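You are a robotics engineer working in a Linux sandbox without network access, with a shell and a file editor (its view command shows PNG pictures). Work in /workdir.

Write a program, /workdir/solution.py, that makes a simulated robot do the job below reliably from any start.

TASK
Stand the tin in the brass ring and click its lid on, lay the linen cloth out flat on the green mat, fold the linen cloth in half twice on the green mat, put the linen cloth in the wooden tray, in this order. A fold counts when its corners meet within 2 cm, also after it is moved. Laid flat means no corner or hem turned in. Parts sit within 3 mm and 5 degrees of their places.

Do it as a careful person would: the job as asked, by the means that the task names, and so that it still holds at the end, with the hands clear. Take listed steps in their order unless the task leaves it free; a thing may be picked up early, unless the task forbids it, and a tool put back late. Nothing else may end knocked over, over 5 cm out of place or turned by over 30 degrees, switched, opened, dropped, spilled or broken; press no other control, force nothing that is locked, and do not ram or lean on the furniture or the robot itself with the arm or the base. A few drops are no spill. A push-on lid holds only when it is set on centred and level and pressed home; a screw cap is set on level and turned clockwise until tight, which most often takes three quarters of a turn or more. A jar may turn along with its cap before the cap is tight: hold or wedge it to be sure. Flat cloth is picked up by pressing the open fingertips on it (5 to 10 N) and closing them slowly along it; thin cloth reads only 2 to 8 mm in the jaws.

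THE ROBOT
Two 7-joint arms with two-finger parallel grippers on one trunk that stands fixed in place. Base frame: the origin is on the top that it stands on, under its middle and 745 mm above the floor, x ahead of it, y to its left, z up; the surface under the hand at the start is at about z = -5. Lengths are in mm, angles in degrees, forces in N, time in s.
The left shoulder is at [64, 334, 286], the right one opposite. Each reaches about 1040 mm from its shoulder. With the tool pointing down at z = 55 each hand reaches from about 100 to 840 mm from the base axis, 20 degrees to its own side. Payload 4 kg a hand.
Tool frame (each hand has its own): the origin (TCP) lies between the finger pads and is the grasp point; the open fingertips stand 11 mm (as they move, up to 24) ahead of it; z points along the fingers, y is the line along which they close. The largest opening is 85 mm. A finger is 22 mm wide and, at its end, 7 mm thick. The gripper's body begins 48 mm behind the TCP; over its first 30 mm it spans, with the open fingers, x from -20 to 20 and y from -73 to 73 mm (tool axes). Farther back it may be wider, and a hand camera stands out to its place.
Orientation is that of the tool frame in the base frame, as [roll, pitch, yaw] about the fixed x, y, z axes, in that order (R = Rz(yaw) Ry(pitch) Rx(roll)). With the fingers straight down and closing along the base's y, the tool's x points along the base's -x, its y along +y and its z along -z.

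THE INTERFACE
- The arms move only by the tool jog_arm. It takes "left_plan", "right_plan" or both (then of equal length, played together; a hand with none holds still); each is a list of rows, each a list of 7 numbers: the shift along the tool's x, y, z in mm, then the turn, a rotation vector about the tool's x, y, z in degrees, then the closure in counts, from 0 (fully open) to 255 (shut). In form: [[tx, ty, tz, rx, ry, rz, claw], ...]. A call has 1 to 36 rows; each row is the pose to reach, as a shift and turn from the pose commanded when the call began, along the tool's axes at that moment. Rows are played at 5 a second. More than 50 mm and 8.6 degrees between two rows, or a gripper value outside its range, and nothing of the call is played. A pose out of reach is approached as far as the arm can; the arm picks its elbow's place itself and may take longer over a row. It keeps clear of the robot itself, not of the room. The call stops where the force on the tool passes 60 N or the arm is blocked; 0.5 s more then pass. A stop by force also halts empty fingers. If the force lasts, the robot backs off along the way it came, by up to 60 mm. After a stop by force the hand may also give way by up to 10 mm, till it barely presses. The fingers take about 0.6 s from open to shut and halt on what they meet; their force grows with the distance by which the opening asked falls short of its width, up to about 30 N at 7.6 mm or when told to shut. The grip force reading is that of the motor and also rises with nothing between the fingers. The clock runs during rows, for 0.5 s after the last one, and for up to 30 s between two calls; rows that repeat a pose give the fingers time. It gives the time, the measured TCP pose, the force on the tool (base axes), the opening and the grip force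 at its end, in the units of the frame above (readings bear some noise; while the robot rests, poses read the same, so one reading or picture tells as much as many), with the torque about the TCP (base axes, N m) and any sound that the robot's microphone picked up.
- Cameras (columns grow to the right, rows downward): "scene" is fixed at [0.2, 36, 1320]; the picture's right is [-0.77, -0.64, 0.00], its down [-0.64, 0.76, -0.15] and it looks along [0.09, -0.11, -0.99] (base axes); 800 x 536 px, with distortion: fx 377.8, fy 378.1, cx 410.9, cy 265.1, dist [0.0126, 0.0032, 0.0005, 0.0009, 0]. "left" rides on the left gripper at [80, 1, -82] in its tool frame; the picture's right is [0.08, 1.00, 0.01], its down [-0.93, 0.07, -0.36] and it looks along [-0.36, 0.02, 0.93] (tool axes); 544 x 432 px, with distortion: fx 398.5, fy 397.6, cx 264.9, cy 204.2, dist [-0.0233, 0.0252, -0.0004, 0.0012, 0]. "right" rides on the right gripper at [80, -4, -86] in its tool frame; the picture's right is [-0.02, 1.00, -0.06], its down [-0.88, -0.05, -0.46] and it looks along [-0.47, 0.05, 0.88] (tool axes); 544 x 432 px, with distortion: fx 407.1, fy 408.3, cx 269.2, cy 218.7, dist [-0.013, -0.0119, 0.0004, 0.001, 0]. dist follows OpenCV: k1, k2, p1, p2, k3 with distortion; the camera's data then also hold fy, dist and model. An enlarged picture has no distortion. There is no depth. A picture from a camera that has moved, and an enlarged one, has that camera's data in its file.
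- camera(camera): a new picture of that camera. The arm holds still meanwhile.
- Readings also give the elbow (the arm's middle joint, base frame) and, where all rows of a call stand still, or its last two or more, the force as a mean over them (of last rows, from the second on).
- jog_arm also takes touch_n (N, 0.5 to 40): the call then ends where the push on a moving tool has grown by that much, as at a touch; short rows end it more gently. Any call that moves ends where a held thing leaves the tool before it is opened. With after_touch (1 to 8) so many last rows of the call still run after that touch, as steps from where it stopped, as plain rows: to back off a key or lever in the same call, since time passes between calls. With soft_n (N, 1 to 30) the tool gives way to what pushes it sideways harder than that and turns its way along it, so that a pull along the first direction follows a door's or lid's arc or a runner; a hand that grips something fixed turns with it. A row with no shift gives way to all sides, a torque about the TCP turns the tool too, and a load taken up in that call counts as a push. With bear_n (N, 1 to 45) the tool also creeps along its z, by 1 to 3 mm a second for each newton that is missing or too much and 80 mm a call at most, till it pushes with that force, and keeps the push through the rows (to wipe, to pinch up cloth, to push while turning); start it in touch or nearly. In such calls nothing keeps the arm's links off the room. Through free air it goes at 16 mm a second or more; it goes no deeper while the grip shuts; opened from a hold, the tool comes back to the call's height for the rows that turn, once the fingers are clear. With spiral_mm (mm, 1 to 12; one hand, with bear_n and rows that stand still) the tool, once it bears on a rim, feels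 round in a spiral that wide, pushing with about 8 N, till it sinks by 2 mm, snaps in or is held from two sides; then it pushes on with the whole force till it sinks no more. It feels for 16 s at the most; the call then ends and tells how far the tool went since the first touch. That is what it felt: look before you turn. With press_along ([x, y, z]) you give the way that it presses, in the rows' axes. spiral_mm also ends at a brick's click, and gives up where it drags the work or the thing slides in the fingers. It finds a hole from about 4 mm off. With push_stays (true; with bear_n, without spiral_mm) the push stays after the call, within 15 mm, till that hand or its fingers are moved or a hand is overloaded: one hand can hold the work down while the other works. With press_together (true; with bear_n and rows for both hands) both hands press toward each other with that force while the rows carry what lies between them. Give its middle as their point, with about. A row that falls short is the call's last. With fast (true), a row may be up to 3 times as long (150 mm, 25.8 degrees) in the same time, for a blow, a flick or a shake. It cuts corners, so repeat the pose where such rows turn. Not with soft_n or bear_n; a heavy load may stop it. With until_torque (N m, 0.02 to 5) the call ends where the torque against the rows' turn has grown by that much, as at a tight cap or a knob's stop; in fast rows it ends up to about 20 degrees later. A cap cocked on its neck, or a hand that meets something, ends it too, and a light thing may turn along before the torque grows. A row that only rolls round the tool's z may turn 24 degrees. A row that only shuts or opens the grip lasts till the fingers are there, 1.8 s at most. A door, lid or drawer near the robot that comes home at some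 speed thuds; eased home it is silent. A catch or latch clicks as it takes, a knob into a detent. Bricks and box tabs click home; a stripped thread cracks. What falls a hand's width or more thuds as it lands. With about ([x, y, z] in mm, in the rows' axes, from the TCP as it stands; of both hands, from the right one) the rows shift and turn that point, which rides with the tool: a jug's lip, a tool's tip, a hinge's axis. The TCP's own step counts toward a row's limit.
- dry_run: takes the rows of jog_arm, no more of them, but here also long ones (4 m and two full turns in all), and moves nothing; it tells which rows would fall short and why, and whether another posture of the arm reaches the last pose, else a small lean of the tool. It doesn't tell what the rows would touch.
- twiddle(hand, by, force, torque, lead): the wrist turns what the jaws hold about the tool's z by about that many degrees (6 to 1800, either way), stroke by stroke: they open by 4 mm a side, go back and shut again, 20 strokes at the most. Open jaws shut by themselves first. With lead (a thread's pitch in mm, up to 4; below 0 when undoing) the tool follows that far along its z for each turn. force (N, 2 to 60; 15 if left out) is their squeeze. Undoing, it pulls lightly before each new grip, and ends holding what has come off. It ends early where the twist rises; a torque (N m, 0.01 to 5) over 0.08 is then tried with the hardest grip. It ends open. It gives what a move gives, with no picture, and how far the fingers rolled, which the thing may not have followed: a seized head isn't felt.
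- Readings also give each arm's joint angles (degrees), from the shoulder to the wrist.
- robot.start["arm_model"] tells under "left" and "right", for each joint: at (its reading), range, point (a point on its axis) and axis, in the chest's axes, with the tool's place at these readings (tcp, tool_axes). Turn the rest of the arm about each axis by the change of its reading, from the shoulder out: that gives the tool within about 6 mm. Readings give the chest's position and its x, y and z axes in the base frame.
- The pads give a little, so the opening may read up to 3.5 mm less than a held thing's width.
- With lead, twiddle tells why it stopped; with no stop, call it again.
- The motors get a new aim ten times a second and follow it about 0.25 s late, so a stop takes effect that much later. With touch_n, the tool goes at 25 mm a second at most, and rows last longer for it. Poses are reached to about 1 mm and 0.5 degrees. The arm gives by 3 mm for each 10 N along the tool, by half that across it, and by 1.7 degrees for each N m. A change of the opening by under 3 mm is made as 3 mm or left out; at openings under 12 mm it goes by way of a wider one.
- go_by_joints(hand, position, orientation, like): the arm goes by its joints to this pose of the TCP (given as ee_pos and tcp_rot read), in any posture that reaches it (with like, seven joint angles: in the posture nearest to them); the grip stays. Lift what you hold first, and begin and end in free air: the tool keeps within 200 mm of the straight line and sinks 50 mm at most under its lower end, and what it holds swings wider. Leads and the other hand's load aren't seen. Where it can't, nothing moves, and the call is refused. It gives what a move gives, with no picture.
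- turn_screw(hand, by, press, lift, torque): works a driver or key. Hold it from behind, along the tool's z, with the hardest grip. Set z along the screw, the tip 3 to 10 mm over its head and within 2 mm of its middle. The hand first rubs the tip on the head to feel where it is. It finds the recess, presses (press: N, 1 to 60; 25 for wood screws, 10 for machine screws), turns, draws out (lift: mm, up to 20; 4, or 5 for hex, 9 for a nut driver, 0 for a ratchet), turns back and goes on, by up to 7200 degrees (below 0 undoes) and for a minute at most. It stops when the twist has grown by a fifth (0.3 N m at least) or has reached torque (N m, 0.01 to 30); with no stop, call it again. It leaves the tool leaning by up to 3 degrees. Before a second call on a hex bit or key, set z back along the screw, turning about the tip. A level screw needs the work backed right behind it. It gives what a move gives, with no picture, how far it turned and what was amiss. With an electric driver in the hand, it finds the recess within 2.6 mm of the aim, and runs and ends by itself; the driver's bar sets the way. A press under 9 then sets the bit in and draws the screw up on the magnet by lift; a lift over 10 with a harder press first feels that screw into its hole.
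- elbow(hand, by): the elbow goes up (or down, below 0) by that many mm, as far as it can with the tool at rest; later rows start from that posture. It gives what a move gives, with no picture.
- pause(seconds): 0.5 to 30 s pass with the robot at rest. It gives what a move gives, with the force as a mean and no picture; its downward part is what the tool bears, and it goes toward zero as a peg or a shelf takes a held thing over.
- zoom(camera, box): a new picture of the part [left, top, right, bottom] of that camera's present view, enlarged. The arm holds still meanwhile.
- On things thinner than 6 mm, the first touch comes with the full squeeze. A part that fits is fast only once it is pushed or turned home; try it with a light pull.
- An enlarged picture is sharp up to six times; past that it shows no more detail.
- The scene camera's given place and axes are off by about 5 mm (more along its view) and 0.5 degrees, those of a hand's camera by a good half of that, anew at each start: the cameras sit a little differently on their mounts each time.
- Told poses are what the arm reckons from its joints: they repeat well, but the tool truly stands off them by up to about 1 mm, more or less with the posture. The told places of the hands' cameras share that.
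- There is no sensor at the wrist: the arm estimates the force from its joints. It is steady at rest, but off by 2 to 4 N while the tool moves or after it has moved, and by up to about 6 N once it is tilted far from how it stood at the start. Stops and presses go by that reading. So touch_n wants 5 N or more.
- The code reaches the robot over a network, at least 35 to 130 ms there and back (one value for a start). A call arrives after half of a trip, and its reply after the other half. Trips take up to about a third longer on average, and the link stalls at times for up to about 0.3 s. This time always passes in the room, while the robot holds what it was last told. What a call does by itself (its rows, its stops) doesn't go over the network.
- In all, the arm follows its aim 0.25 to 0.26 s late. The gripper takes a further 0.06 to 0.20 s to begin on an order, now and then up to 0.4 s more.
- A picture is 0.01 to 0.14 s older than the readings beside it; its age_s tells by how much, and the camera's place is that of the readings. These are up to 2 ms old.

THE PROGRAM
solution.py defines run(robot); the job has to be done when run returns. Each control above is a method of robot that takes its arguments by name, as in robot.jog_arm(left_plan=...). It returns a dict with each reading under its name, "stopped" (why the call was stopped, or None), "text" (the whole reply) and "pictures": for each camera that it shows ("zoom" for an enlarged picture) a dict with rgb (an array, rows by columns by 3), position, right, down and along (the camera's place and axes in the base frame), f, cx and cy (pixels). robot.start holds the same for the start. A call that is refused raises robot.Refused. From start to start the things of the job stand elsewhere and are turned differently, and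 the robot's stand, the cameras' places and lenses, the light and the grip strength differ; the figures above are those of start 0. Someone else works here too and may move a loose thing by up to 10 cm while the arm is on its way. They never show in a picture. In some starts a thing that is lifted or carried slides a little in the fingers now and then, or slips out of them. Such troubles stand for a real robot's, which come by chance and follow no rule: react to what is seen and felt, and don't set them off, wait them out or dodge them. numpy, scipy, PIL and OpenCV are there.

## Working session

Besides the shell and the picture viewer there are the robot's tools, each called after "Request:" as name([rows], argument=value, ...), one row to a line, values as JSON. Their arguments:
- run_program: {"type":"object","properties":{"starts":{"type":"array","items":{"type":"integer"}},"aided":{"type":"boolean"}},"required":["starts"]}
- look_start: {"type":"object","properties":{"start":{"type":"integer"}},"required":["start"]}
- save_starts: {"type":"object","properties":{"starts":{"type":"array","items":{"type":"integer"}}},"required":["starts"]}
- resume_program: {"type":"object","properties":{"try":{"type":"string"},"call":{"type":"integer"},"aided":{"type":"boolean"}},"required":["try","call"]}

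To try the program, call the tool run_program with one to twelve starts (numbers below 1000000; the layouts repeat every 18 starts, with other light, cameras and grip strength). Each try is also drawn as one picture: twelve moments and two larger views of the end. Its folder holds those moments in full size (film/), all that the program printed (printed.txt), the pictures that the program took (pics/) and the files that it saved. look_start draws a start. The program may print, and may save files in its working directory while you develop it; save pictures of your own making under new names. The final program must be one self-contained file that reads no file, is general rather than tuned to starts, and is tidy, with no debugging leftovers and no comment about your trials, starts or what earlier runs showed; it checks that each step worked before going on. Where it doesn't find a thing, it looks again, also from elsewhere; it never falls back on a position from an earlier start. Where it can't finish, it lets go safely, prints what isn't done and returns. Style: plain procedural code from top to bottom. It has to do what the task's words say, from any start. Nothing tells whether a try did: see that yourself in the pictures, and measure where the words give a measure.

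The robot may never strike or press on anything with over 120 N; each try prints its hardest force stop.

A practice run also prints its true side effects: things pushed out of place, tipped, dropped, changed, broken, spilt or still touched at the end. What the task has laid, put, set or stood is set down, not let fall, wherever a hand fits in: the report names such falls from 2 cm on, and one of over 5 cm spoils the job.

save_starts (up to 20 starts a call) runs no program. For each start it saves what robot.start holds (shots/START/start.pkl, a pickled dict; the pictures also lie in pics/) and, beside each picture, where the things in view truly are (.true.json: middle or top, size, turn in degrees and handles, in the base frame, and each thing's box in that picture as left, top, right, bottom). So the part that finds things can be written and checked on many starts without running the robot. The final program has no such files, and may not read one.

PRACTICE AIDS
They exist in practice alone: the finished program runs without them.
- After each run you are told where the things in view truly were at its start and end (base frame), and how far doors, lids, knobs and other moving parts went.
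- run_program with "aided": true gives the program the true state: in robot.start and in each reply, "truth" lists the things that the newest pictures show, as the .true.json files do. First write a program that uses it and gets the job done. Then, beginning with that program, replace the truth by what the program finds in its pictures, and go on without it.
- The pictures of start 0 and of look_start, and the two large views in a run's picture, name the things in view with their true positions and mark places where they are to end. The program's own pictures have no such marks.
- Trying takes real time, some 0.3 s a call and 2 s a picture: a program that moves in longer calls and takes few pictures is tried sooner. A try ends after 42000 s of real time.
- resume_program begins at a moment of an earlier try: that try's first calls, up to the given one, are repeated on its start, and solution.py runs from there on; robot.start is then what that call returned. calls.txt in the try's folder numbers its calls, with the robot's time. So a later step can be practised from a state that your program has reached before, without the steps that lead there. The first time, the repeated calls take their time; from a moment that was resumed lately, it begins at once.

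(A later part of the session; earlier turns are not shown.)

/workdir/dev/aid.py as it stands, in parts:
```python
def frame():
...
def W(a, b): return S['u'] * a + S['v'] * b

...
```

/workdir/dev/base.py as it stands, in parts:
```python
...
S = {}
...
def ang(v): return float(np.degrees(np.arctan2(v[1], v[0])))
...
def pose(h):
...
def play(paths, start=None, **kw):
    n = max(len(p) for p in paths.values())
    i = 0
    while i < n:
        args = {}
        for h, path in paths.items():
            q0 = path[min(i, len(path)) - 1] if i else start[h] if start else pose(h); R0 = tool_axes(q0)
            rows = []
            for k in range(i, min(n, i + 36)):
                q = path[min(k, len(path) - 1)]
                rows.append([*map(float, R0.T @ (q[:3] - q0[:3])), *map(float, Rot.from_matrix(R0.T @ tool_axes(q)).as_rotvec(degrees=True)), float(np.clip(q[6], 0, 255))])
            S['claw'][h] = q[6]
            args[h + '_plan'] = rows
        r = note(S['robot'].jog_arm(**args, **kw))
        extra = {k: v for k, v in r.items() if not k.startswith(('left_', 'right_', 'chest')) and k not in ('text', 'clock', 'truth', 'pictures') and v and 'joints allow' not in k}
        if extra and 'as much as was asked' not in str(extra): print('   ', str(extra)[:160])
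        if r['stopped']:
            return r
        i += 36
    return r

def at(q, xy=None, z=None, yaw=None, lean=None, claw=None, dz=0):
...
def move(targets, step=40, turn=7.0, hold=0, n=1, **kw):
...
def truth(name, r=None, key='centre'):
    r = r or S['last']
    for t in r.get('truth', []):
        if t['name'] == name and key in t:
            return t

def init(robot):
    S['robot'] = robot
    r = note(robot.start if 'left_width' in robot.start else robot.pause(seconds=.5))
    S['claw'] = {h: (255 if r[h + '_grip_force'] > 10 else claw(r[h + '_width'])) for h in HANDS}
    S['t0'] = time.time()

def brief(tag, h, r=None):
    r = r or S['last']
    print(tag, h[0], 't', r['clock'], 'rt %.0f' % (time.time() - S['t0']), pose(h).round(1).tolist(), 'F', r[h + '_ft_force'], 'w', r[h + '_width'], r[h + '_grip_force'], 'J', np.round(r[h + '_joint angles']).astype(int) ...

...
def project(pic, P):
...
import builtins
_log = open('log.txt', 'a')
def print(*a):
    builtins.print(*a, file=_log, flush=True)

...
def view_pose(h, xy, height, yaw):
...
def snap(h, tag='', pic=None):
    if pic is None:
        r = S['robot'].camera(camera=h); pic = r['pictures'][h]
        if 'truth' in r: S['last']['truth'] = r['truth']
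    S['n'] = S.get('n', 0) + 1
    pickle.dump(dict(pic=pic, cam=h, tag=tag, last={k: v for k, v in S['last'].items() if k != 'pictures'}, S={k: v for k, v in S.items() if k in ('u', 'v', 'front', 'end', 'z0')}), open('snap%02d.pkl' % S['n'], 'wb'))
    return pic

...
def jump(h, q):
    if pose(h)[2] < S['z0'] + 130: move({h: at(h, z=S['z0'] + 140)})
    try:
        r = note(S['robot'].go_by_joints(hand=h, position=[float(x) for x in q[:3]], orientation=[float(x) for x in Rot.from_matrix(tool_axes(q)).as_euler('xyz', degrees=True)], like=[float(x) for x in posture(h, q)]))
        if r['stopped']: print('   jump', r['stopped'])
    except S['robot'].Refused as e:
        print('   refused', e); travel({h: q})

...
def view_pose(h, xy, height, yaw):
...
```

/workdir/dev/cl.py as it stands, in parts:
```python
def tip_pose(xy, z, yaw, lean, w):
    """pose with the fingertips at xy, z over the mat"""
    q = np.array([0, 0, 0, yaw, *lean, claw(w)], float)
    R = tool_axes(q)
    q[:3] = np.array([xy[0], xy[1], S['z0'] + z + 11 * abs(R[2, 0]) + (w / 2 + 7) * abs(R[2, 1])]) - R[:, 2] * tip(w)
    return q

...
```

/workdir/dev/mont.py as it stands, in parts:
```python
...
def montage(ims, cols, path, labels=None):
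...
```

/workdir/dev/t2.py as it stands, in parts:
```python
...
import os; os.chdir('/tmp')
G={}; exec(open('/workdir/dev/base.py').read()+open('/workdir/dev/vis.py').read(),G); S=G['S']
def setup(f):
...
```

```bash
cd /workdir; cat dev/cl2.py dev/e15.py dev/e9.py dev/e5.py; cat dev/show.py dev/multi.py
```

```text
def best_pose(h, g, yaw, w):
    return min(pinch_poses(h, g, yaw, w), key=lambda q: abs(q[3] - (120 if h == 'left' else 190)))

def set_down(goals):
    for h in sorted(goals, key=lambda h: h != 'right'): jump(h, at(goals[h], z=S['z0'] + 130))
    move({h: [at(q, dz=40), at(q, dz=20), at(q, dz=7)] for h, q in goals.items()}, step=25)
    for h in goals:
        move({h: at(goals[h], dz=-7)}, step=2, touch_n=5); brief('down', h)

def pinch(goals, n=6, press=1.8):
    set_down(goals)
    paths = {}
    for h, q in goals.items():
        w = 85 - q[6] / 3
        paths[h] = [at(h, dz=tip(x) - tip(w) - press, claw=claw(x)) for x in [w, w, *np.linspace(w, 0, n + 1)[1:], 0, 0]]
    play(paths)
    for h in goals: brief('pinch', h)

def slide(pts, to, press=1.0):
    goals = {h: best_pose(h, pts[h], ang(S['u']), 0) for h in pts}
    ends = {h: best_pose(h, to[h], ang(S['u']), 0) for h in pts}
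    for h in pts: goals[h] = tip_pose(pts[h], 0, ends[h][3], ends[h][4:6], 0)
    set_down(goals)
    carry({h: [at(h, dz=-press), at(h, dz=-press), at(h, dz=-press), at(h, ends[h][:2], dz=-press)] for h in pts}, step=10)
    for h in goals: brief('slid', h)
    move({h: [at(h, dz=3), at(h, dz=40)] for h in pts}, step=20, n=2)

def tent(pl, pr, w, height, v0, v1, z1, slack=4):
    u, v, F = S['u'], S['v'], S['front']
    axis = ang(pl - pr)
    goals = {'left': best_pose('left', pl, axis, w), 'right': best_pose('right', pr, axis, w)}
    pinch(goals)
    span = np.linalg.norm(pl - pr) - slack; mid = (pl + pr) / 2
    yaws = {h: goals[h][3] - axis for h in HANDS}; turn = wrap(ang(u) - axis)
    uc = S['mid'] @ u
    air = W(uc, F - 200)
    carry(seq([pair_pose(mid, axis, span, 30, yaws), pair_pose(air, axis + turn, span, height, yaws)]), step=25)
    for h in HANDS: brief('up', h)
    top_view(air)
    carry(seq([pair_pose(W(uc, b), axis + turn, span, z, yaws) for b, z in ((v0, height), (min(v0 + height, v1 - 20), z1 + 10), (v1, z1))]), step=25)
    for h in HANDS: brief('laid', h)
    top_view(air); cloth('laid')
    move({h: at(h, claw=claw(30)) for h in HANDS}, n=2, hold=1)
    move({h: at(h, pose(h)[:2] + u * s * 30, dz=15) for h, s in zip(HANDS, (1, -1))}, step=15)
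def see(h='left', cam=None):
    S['last']['truth'] = S['robot'].camera(camera=cam or h)['truth']
    c = truth('linen cloth')
    if c is None: return
    P = np.array(c['own_corners']); t = tip_xy(pose(h))
    print(S['last']['clock'], 'w', [S['last'][k + '_width'] for k in HANDS], [[round((p[:2] - t) @ S['u']), round((p[:2] - t) @ S['v']), round(p[2] - pose(h)[2] + 24)] for p in P], 'top', round(c['top_z'] - pose(h)[2] + 24), c['lies_open'])
def shut(down, w, press, xs): return [at(down, dz=tip(x) - tip(w) - press, claw=claw(x)) for x in xs]
def both(c, axis, z, span, w=0, lean=0): 
    d = dirv(axis)
    return {'left': tip_pose(c + d * span / 2, z, axis, -d * lean, w), 'right': tip_pose(c - d * span / 2, z, axis, [0, 0], w)}
def let_go(axis):
    move({h: at(h, claw=claw(18)) for h in HANDS}, n=1, hold=1)
    move({h: at(h, pose(h)[:2] + dirv(axis) * s * 30, dz=10) for h, s in zip(HANDS, (1, -1))}, step=15)
def run(robot):
    init(robot); restore('/workdir/runs/006_start14/snap02.pkl')
    u, v, F = S['u'], S['v'], S['front']; U = ang(u); uc = S['mid'] @ u
    snap('right'); D, C, B, A = cloth()[:, :2]
    e = unit(A + B - C - D); c = (A + B + C + D) / 4; span = np.linalg.norm(A + B - C - D) / 2 - 26
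    pinch(both(c, ang(e), 0, span, 42), n=4, press=2.5); span -= 2
    carry(seq([both(c, ang(e), 30, span), both(c + v * 60, U, 165, span), both(W(uc, F + 75), U, 165, span), both(W(uc, F + 75), U, 25, span)]), step=25); see()
    carry(seq([both(W(uc, F - 140), U, 12, span)] + [both(W(uc - 15 * t * t, F - 140 - 85 * t), U + 22 * t, 12 - 6 * t, span) for t in (.25, .5, .75, 1)]), step=20); see()
    let_go(U + 22)
    look_cloth(); D, C, B, A = cloth()[:, :2]
    e = unit(A + B - C - D); f = np.array([e[1], -e[0]]); m = (A + B + C + D) / 4; axis = ang(f)
    cl = find_cloth(snap('right'), 'right'); near = cl['edge'][abs((cl['edge'] - m) @ e) < 20]; depth = ((m - near) @ f).max(); print('depth', depth)
    c = m - f * depth / 2; span = depth - 24; w = 44
    g = both(c, axis, 0, span, w); r = tip_pose(m - f * 15, 7, axis, -f * 25, 50)
    jump('left', at(r, z=130))
    set_down({'right': g['right']})
    p = shut(pose('right'), w, 2.5, [w, *np.linspace(w, 13, 5), 0, 0])
    play({'right': p + [at(p[-1], dz=d) for d in (5, 15, 25, 35, 45, 58)]}); brief('right up', 'right'); see()
    move({'left': [at(r, dz=30), r]}, step=15); see()
    play({'left': [tip_pose(m - f * 15, 7, axis, -f * 25, x) for x in (38, 26, 14, 0, 0)]}); brief('a', 'left'); see()
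    carry(seq([both(c, axis, 60, span, 0, 12)]), step=12); see()
    carry(seq([both(c, axis, 160, span, 0, 12)] + [both(c + (W(uc + 60, F + 85) - c) * t, axis + (U - axis) * t, 160, span, 0, 12) for t in np.linspace(0, 1, 9)[1:]] + [both(W(uc + 60, F + 85), U, 25, span, 0, 12)]), step=20); see()
    carry(seq([both(W(uc + 60, F - 100), U, 14, span, 0, 12), both(W(uc + 60, F - 190), U, 8, span, 0, 12)]), step=20); see()
    let_go(U); see()
    look_cloth()
def run(robot):
    init(robot); restore('/workdir/runs/006_start14/snap02.pkl')
    u, v, F = S['u'], S['v'], S['front']
    snap('right', 'free'); D, C, B, A = cloth()[:, :2]
    e = unit(A - D); f = np.array([e[1], -e[0]])
    tent(A - e * 12 + f * 33, D + e * 12 + f * 33, 42, 330, F - 300, F + 75, 15)
    look_cloth(); D, C, B, A = cloth()[:, :2]
    e = unit(B - C); f = np.array([e[1], -e[0]])
    uc = S['mid'] @ u; span = np.linalg.norm(B - C) - 36
    slide({'left': B - e * 18 + f * 15, 'right': C + e * 18 + f * 15}, {'left': W(uc + span / 2, F - 340), 'right': W(uc - span / 2, F - 340)})
    look_cloth(); D, C, B, A = cloth()[:, :2]
    e = unit(A + B - C - D)
    tent((A + B) / 2 - e * 13, (C + D) / 2 + e * 13, 42, 175, F - 290, F - 70, 6)
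    look_cloth()
def run(robot):
    import os
    st = int(os.getcwd().split('start')[-1]); mode = 90 * (st % 2)
    init(robot); frame()
    C = cloth(); z0 = S['z0']; cen = np.array(truth('linen cloth')['centre'])
    u, v, F, E = S['u'], S['v'], S['front'], S['end']
    S['mid'] = W(max(E + 200, -330), F - 170)
    jump('left', park('left')); brief('park', 'left'); print(posture('left', pose('left')).round())
    g = C[1, :2] + unit(cen[:2] - C[1, :2]) * 25
    pinch({'right': tip_pose(g, 0, near_yaw('right', g, ang(cen[:2] - g) + mode, ref=180), [0, 0], 44)}); print(posture('right', pose('right')).round())
    drag_out('right')
    before = None
    for i in range(5):
        cl = look_cloth()
        before = spread(cl, mode, before)
    look_cloth(); brief('end', 'right')
import sys, glob, os, cv2
sys.path.insert(0,'/workdir/dev')
from mont import montage
def rundir(a):
    ds=sorted(glob.glob('/workdir/runs/*'))
    return ds[-1] if a=='last' else [d for d in ds if os.path.basename(d).startswith('%03d'%int(a))][0]
if __name__=='__main__':
    d=rundir(sys.argv[1]); pat=sys.argv[2] if len(sys.argv)>2 else '*'
    lo=int(sys.argv[3]) if len(sys.argv)>3 else 1; hi=int(sys.argv[4]) if len(sys.argv)>4 else 99999
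    W=int(sys.argv[5]) if len(sys.argv)>5 else 400
    fs=[f for f in sorted(glob.glob(d+'/pics/*_%s.png'%pat)) if lo<=int(os.path.basename(f).split('_')[0])<=hi]
    ims=[cv2.imread(f) for f in fs]
    ims=[i[:, (i.shape[1]-int(i.shape[0]*1.25))//2:(i.shape[1]+int(i.shape[0]*1.25))//2] if i.shape[1]>1.3*i.shape[0] else i for i in ims]
    ims=[cv2.resize(i,(W,int(i.shape[0]*W/i.shape[1])),interpolation=cv2.INTER_AREA) for i in ims]
    montage(ims,min(len(ims),1600//W),'/workdir/out/m1.png',[os.path.basename(f)[:-4] for f in fs]); print(d,len(fs))
import sys, glob, os, cv2
sys.path.insert(0,'/workdir/dev')
from mont import montage
n=int(sys.argv[1]); pats=sys.argv[2].split(','); cols=int(sys.argv[3]); W=1600//cols
ims=[];lab=[]
for d in sorted(glob.glob('/workdir/runs/*'))[-n:]:
    for f in sorted(sum([glob.glob(d+'/pics/*_%s.png'%p) for p in pats],[])):
        if os.path.basename(f).startswith('000'): continue
        i=cv2.imread(f)
        if i.shape[1]>1.3*i.shape[0]: i=i[:, (i.shape[1]-int(i.shape[0]*1.25))//2:(i.shape[1]+int(i.shape[0]*1.25))//2]
        ims.append(cv2.resize(i,(W,int(i.shape[0]*W/i.shape[1])),interpolation=cv2.INTER_AREA)); lab.append(os.path.basename(d)+' '+os.path.basename(f)[:-4])
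montage(ims,cols,'/workdir/out/m1.png',lab)
```

View /workdir/start0/pics/000_scene.png

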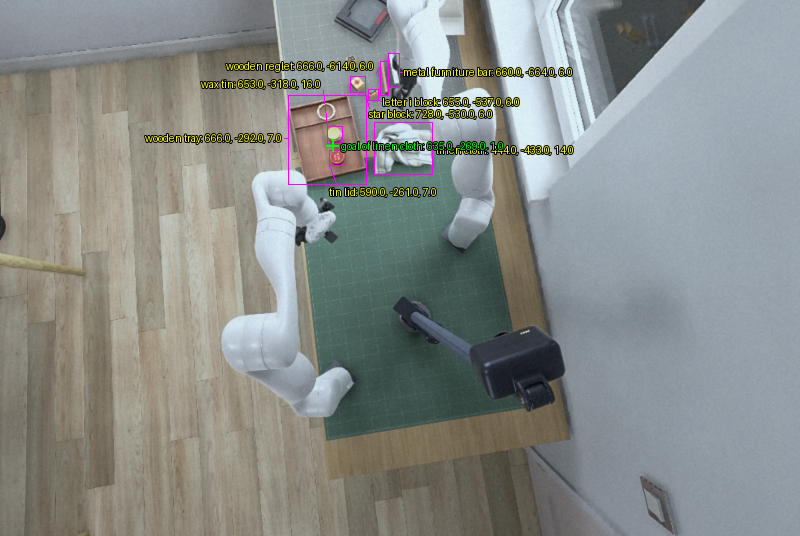

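```bash
cd /workdir; ls runs; cat start0/pics/000_scene.true.json 2>/dev/null | head -100; ls start0/pics; cat shots/0/pics/000_scene.true.json | python3 -c "
import json,sys
d=json.load(sys.stdin)
for t in d['things']: print(t)
print([k for k in d if k!='things'])"; cat runs/019*/log.txt; nproc; free -g
```

```text
002_start0
003_start0
004_start0
004_start10
004_start12
004_start4
005_start1
005_start10
005_start12
005_start13
005_start14
005_start16
005_start2
005_start3
005_start5
005_start6
005_start7
005_start8
006_start0
006_start1
006_start10
006_start11
006_start12
006_start14
006_start16
006_start3
006_start4
006_start5
006_start7
006_start9
007_start14
008_start14
009_start14
010_start14
011_start14
012_start14
013_start14
014_start14
015_start14
016_start14
017_start14
018_start14
019_start14
000_left.json
000_left.png
000_right.json
000_right.png
000_scene.json
000_scene.png
{'name': 'wooden tray', 'centre': [666.0, -292.0, 7.0], 'size': [297.0, 227.0, 24.0], 'yaw': 144.0, 'tilt': 0, 'foot_top_z': [-5.0, 19.0], 'box': [288, 95, 366, 184]}
{'name': 'wax tin', 'centre': [653.0, -318.0, 16.0], 'size': [53.0, 53.0, 30.0], 'yaw': 144.0, 'tilt': 0, 'foot_top_z': [1.0, 31.0], 'box': [327, 126, 342, 143]}
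{'name': 'tin lid', 'centre': [590.0, -261.0, 7.0], 'size': [55.0, 55.0, 12.0], 'yaw': 144.0, 'tilt': 0, 'foot_top_z': [1.0, 13.0], 'box': [329, 150, 345, 165]}
{'name': 'linen cloth', 'centre': [444.0, -433.0, 14.0], 'corners': [[529.0, -439.0, 21.0], [445.0, -303.0, 8.0], [310.0, -468.0, -1.0], [397.0, -560.0, 9.0]], 'top_z': 70.0, 'own_corners': [[457.0, -403.0, -5.0], [445.0, -303.0, 8.0], [365.0, -499.0, -5.0], [478.0, -511.0, -5.0]], 'lies_open': 0.28, 'box': [374, 122, 432, 174]}
{'name': 'green mat', 'top': [101.0, -75.0, -5.0], 'size': [960.0, 680.0], 'yaw': 139.0}
{'name': 'wooden tray', 'top': [635.0, -269.0, 1.0], 'size': [208.0, 214.0], 'yaw': 144.0}
{'name': 'letter i block', 'centre': [655.0, -537.0, 6.0], 'size': [14.0, 33.0, 23.0], 'yaw': 164.0, 'tilt': 0, 'foot_top_z': [-5.0, 18.0], 'box': [368, 89, 378, 100]}
{'name': 'wooden reglet', 'centre': [666.0, -614.0, 6.0], 'size': [127.0, 9.0, 21.0], 'yaw': 139.0, 'tilt': 0, 'foot_top_z': [-5.0, 16.0], 'box': [380, 61, 388, 95]}
{'name': 'metal furniture bar', 'centre': [660.0, -664.0, 6.0], 'size': [126.0, 17.0, 21.0], 'yaw': 141.0, 'tilt': 0, 'foot_top_z': [-5.0, 16.0], 'box': [388, 53, 399, 87]}
{'name': 'spring quoin', 'centre': [606.0, -728.0, 12.0], 'size': [72.0, 16.0, 35.0], 'yaw': 87.0, 'tilt': 0, 'foot_top_z': [-5.0, 30.0]}
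{'name': 'star block', 'centre': [728.0, -530.0, 6.0], 'size': [39.0, 36.0, 23.0], 'yaw': 172.0, 'tilt': 0, 'foot_top_z': [-5.0, 17.0], 'box': [350, 76, 365, 92]}
['time_s']
  cloth  [[557, -195, -5], [291, -399, -5], [86, -144, -5], [347, 66, -3]] top -1.0 open 0.99 {}
down l t 192.1 rt 10 [225.3, -49.4, 18.2, 128.6, 0.1, -0.2, 129.0] F [-1.8, -0.2, 2.6] w 42.5 0.4 J [67, 40, 1, 113, -1, 27, -14]
down r t 193.9 rt 14 [416.2, -287.1, 18.9, 129.0, -0.1, 0.0, 129.0] F [0.0, -0.2, 0.6] w 41.4 0.4 J [7, 37, 1, 123, -2, 20, -56]
pinch l t 201.9 rt 48 [225.3, -49.9, 19.9, 128.6, -0.2, -0.3, 255.0] F [-0.8, 0.8, 6.6] w 2.2 5.6 J [66, 40, 0, 113, -1, 27, -14]
pinch r t 201.9 rt 48 [416.5, -286.6, 20.5, 128.9, 0.3, -0.0, 255.0] F [0.5, -0.9, 3.8] w 2.2 10.8 J [8, 36, 1, 124, -2, 20, -56]
207.9 w [2.2, 1.9] [[-322, 10, -154], [-309, -23, -153], [14, -15, -150], [13, 7, -151]] top 16 0.1
213.1 w [2.2, 1.9] [[-246, 259, -4], [-243, 257, -5], [67, 134, -5], [66, 137, -2]] top 16 0.49
  cloth free [[521, -156, -4], [518, -155, -5], [227, 8, -5], [230, 9, -2]] top 8.0 open 0.51 {}
  cloth  [[521, -156, -4], [518, -155, -5], [227, 8, -5], [230, 9, -2]] top 8.0 open 0.51 {}
depth 154.32279904669397
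down r t 240.6 rt 133 [305.1, -196.6, 18.5, 60.5, 0.2, 0.3, 123.0] F [0.7, -0.1, 0.3] w 44.0 0.1 J [29, 33, 1, 138, -5, 8, -143]
right up r t 244.9 rt 149 [304.2, -197.6, 76.5, 60.6, 0.1, 0.2, 255.0] F [-0.2, 1.5, -0.6] w 1.5 32.0 J [31, 22, 4, 136, -4, 22, -143]
244.9 w [18.5, 1.5] [[-142, 47, -110], [-141, 49, -111], [138, -75, -111], [135, -73, -108]] top -38 0.43
247.4 w [50.0, 1.5] [[-142, 48, -4], [-142, 50, -5], [137, -74, -5], [134, -71, -2]] top 67 0.43
a l t 250.0 rt 167 [371.8, -78.1, 28.5, 60.4, -12.4, -22.0, 255.0] F [-2.3, 0.9, 4.9] w 2.2 31.9 J [32, 48, -8, 100, -35, 34, 112]
250.0 w [2.2, 1.5] [[-145, 45, -8], [-143, 46, -10], [120, -50, -10], [114, -44, -6]] top 62 0.41
252.4 w [2.2, 1.5] [[-131, 44, -60], [-139, 45, -60], [109, -30, -60], [101, -23, -58]] top 20 0.38
259.9 w [2.2, 1.5] [[0, 24, -159], [-8, 5, -172], [12, 17, -139], [17, -5, -125]] top 21 0.1
264.4 w [2.2, 1.5] [[5, 153, -11], [-1, 168, -10], [16, 129, -11], [20, 113, -11]] top 21 0.25
267.4 w [18.5, 17.8] [[-26, 152, -20], [-32, 168, -20], [-15, 128, -20], [-10, 112, -20]] top 2 0.27
  cloth free [[352, 28, -5], [368, 33, -4], [326, 21, -5], [311, 15, -5]] top 17.0 open 0.27 {}
2
               total        used        free      shared  buff/cache   available
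Mem:               3           0           3           0           0           3
Swap:              0           0           0
```

```bash
cd /workdir; cat dev/mont.py dev/geo.py dev/t3.py; cat > dev/t4.py <<'E'
import sys,pickle,json,numpy as np,cv2
sys.path.insert(0,'/workdir/dev')
from mont import montage
src=open('/workdir/dev/base.py').read().replace("open('log.txt', 'a')","sys.stdout"); exec(src)
ims=[]
g=np.stack(np.meshgrid(np.arange(-600,1000,4.),np.arange(700,-900,-4.)),-1)
for s in range(18):
    st=pickle.load(open(f'/workdir/shots/{s}/start.pkl','rb')); pic=st['pictures']['scene']
    uv=project(pic,np.dstack([g,np.zeros(g.shape[:2])])).astype(np.float32)
    ims.append(cv2.resize(cv2.remap(pic['rgb'],uv,None,cv2.INTER_LINEAR)[...,::-1],(320,320),interpolation=cv2.INTER_AREA))
montage(ims,6,'/workdir/out/m1.png',[str(s) for s in range(18)])
E
python3 dev/t4.py; cd dev; python3 t3.py
```

```text
import cv2, numpy as np, sys
def montage(ims, cols, path, labels=None):
    h=max(i.shape[0] for i in ims); w=max(i.shape[1] for i in ims)
    rows=(len(ims)+cols-1)//cols
    M=np.zeros((rows*h,cols*w,3),np.uint8)
    for k,i in enumerate(ims):
        if i.ndim==2: i=cv2.cvtColor(i,cv2.COLOR_GRAY2BGR)
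        r,c=divmod(k,cols)
        M[r*h:r*h+i.shape[0],c*w:c*w+i.shape[1]]=i
        if labels: cv2.putText(M,str(labels[k]),(c*w+4,r*h+18),0,0.6,(0,0,255),2)
    cv2.imwrite(path,M)
import numpy as np, cv2, json, pickle
def project(pic, P):
    P=np.asarray(P,float); d=P-np.asarray(pic['position'])
    z=d@np.asarray(pic['along']); x=d@np.asarray(pic['right'])/z; y=d@np.asarray(pic['down'])/z
    if pic.get('dist') is not None:
        k1,k2,p1,p2,k3=pic['dist']; r=np.minimum(x*x+y*y,3)
        g=1+k1*r+k2*r*r+k3*r**3
        x,y=x*g+2*p1*x*y+p2*(r+2*x*x), y*g+p1*(r+2*y*y)+2*p2*x*y
    u=pic['cx']+pic['f']*x; v=pic['cy']+pic.get('fy',pic['f'])*y
    u=np.where(z>1,u,-1e4); v=np.where(z>1,v,-1e4)
    return np.stack([u,v],-1)
def ortho(pic,x0,x1,y0,y1,z,res):
    xs=np.arange(x0,x1,res); ys=np.arange(y1,y0,-res)
    X,Y=np.meshgrid(xs,ys)
    uv=project(pic,np.stack([X,Y,np.full_like(X,z,dtype=float)],-1)).astype(np.float32)
    return cv2.remap(np.ascontiguousarray(pic['rgb']),uv[...,0],uv[...,1],cv2.INTER_LINEAR)
def loadpic(p):
    d=json.load(open(p.replace('.png','.json'))); d['rgb']=cv2.imread(p)[...,::-1].copy()
    for k in('position','right','down','along'): d[k]=np.array(d[k])
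    return d
import json, numpy as np, cv2
from geo import *
from mont import montage
d=lambda a:np.array([np.cos(np.radians(a)),np.sin(np.radians(a))])
ims=[]
for st in range(18):
    T=sum([json.load(open(f'/workdir/shots/{st}/pics/000_{c}.true.json'))['things'] for c in('scene','left','right')],[])
    m=([t for t in T if t['name']=='green mat']+[dict(yaw=97,top=[250,30])])[0]; t=T[0]; b=[t for t in T if t['name']=='wooden tray' and 'top' in t][0]; c=[t for t in T if t['name']=='linen cloth'][0]
    M=np.array([d(m['yaw']),d(m['yaw']-90)]); F=(M@m['top'][:2])[1]+340
    f=lambda p:(M@np.array(p[:2])-[0,F]).round().astype(int).tolist()
    box=cv2.boxPoints((tuple(t['centre'][:2]),tuple(t['size'][:2]),t['yaw']))
    print(st,m['yaw'],'L',f([60,330]),'R',f([60,-330]),'pole',f([0,0]),'matU',f(m['top'])[0]-480,'bay',f(b['top']),b['size'],round(t['yaw']-m['yaw']),'E',round((box@M[0]).max()),'heap',f(c['centre']))
    o=ortho(loadpic(f'/workdir/shots/{st}/pics/000_scene.png'),-200,1000,-900,500,-5,4.6)[...,::-1].copy()
    ims.append(o)
montage(ims,6,'/workdir/out/m1.png',list(range(18)))
0 139.0 L [171, -61] R [-262, -559] pole [0, -350] matU -605 bay [-656, -136] [208.0, 214.0] 5 E -536 heap [-619, -385]
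1 134.0 L [196, -85] R [-279, -544] pole [0, -357] matU -547 bay [-579, -139] [223.0, 230.0] 0 E -461 heap [-670, -398]
2 132.0 L [205, -112] R [-285, -553] pole [0, -377] matU -647 bay [-623, -124] [224.0, 230.0] -7 E -491 heap [-723, -369]
3 145.0 L [140, -85] R [-238, -625] pole [0, -389] matU -596 bay [-613, -132] [210.0, 216.0] 4 E -494 heap [-611, -402]
4 129.0 L [219, -103] R [-294, -519] pole [0, -358] matU -662 bay [-711, -137] [222.0, 228.0] -1 E -591 heap [-777, -408]
5 130.0 L [214, -58] R [-291, -482] pole [0, -316] matU -675 bay [-709, -150] [195.0, 201.0] 1 E -603 heap [-751, -442]
6 142.0 L [156, -70] R [-250, -590] pole [0, -367] matU -682 bay [-719, -128] [215.0, 221.0] -4 E -597 heap [-777, -431]
7 132.0 L [205, -70] R [-285, -512] pole [0, -336] matU -570 bay [-600, -134] [208.0, 214.0] 3 E -484 heap [-581, -381]
8 123.0 L [244, -107] R [-309, -466] pole [0, -337] matU -634 bay [-644, -137] [209.0, 215.0] 4 E -526 heap [-655, -403]
9 121.0 L [252, -177] R [-314, -517] pole [0, -398] matU -622 bay [-648, -133] [210.0, 216.0] 3 E -531 heap [-680, -388]
10 123.0 L [244, -82] R [-309, -442] pole [0, -312] matU -567 bay [-586, -131] [217.0, 223.0] 5 E -461 heap [-641, -428]
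11 128.0 L [223, -109] R [-297, -515] pole [0, -359] matU -613 bay [-653, -134] [210.0, 216.0] 3 E -536 heap [-663, -401]
12 128.0 L [223, -46] R [-297, -452] pole [0, -296] matU -593 bay [-644, -142] [210.0, 216.0] -4 E -525 heap [-706, -428]
13 123.0 L [244, -102] R [-309, -461] pole [0, -332] matU -605 bay [-627, -128] [220.0, 227.0] -3 E -504 heap [-660, -442]
14 129.0 L [219, -75] R [-294, -490] pole [0, -329] matU -684 bay [-724, -140] [225.0, 231.0] -1 E -602 heap [-765, -403]
15 138.0 L [176, -89] R [-265, -580] pole [0, -374] matU -620 bay [-660, -121] [212.0, 218.0] 2 E -543 heap [-644, -422]
16 125.0 L [236, -116] R [-305, -495] pole [0, -355] matU -681 bay [-794, -134] [212.0, 218.0] 0 E -681 heap [-812, -382]
17 97 L [320, -492] R [-335, -572] pole [0, -592] matU -481 bay [-368, -80] [200.0, 206.0] 0 E -261 heap [-394, -388]
```

View /workdir/out/m1.png

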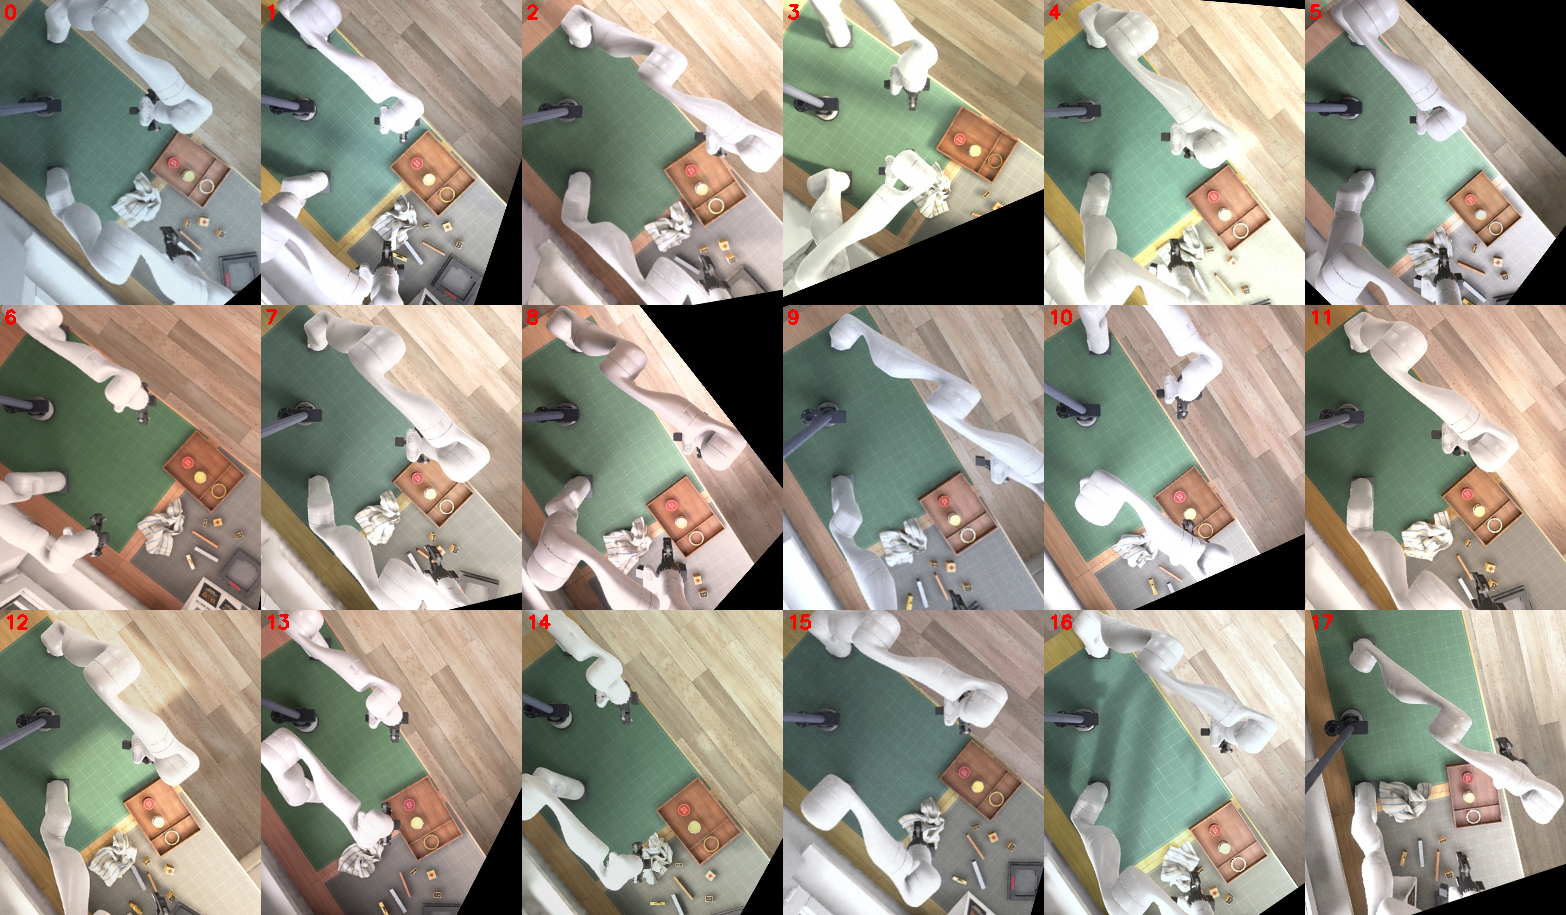

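```bash
cd /workdir; cat > dev/e16.py <<'E'
def run(robot):
    init(robot)
    T0 = robot.start['truth']
    S['z0'] = 5
    jump('left', np.array([450, 400, 230, 180, 0, 0, 0.]))
    jump('right', np.array([330, -560, 260, 180, 0, 0, 0.]))
    snap('scene', 'scene')
    frame(); T = S['last']['truth'] + T0
    S['last']['truth'] = T
    tray, tin, lid, cl = [truth(n) for n in ('wooden tray', 'wax tin', 'tin lid', 'linen cloth')]
    u, v, F, E, z0 = S['u'], S['v'], S['front'], S['end'], S['z0']
    p = W(E + 120, F - 200)
    q = tip_pose(p, 0, 200, [0, 0], 0)
    jump('right', at(q, z=140)); move({'right': at(q, z=45)})
    move({'right': at(q, z=-5)}, step=2.5, touch_n=5); brief('touch', 'right'); print('z0', z0, pose('right')[2] - z0)
    move({'right': at('right', dz=-2)}, hold=3); brief('press', 'right'); print('z0', z0, pose('right')[2] - z0)
    move({'right': at('right', z=150, claw=0)})
    c = np.array(tray['centre'][:2]); y = ang(-v) % 360
    jump('right', view_pose('right', cl['centre'], 460, y - 45)); snap('right', 'heap'); brief('heap', 'right')
    jump('right', view_pose('right', c, 420, y)); snap('right', 'tray'); brief('tray', 'right')
    for yaw in (y, y - 180):
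        jump('right', view_pose('right', tin['centre'], 260, yaw)); snap('right', 'close'); brief('close', 'right')
E
cat dev/base.py dev/vis.py dev/aid.py dev/cl.py dev/cl2.py dev/e16.py > solution.py
```

```text
(no output)
```

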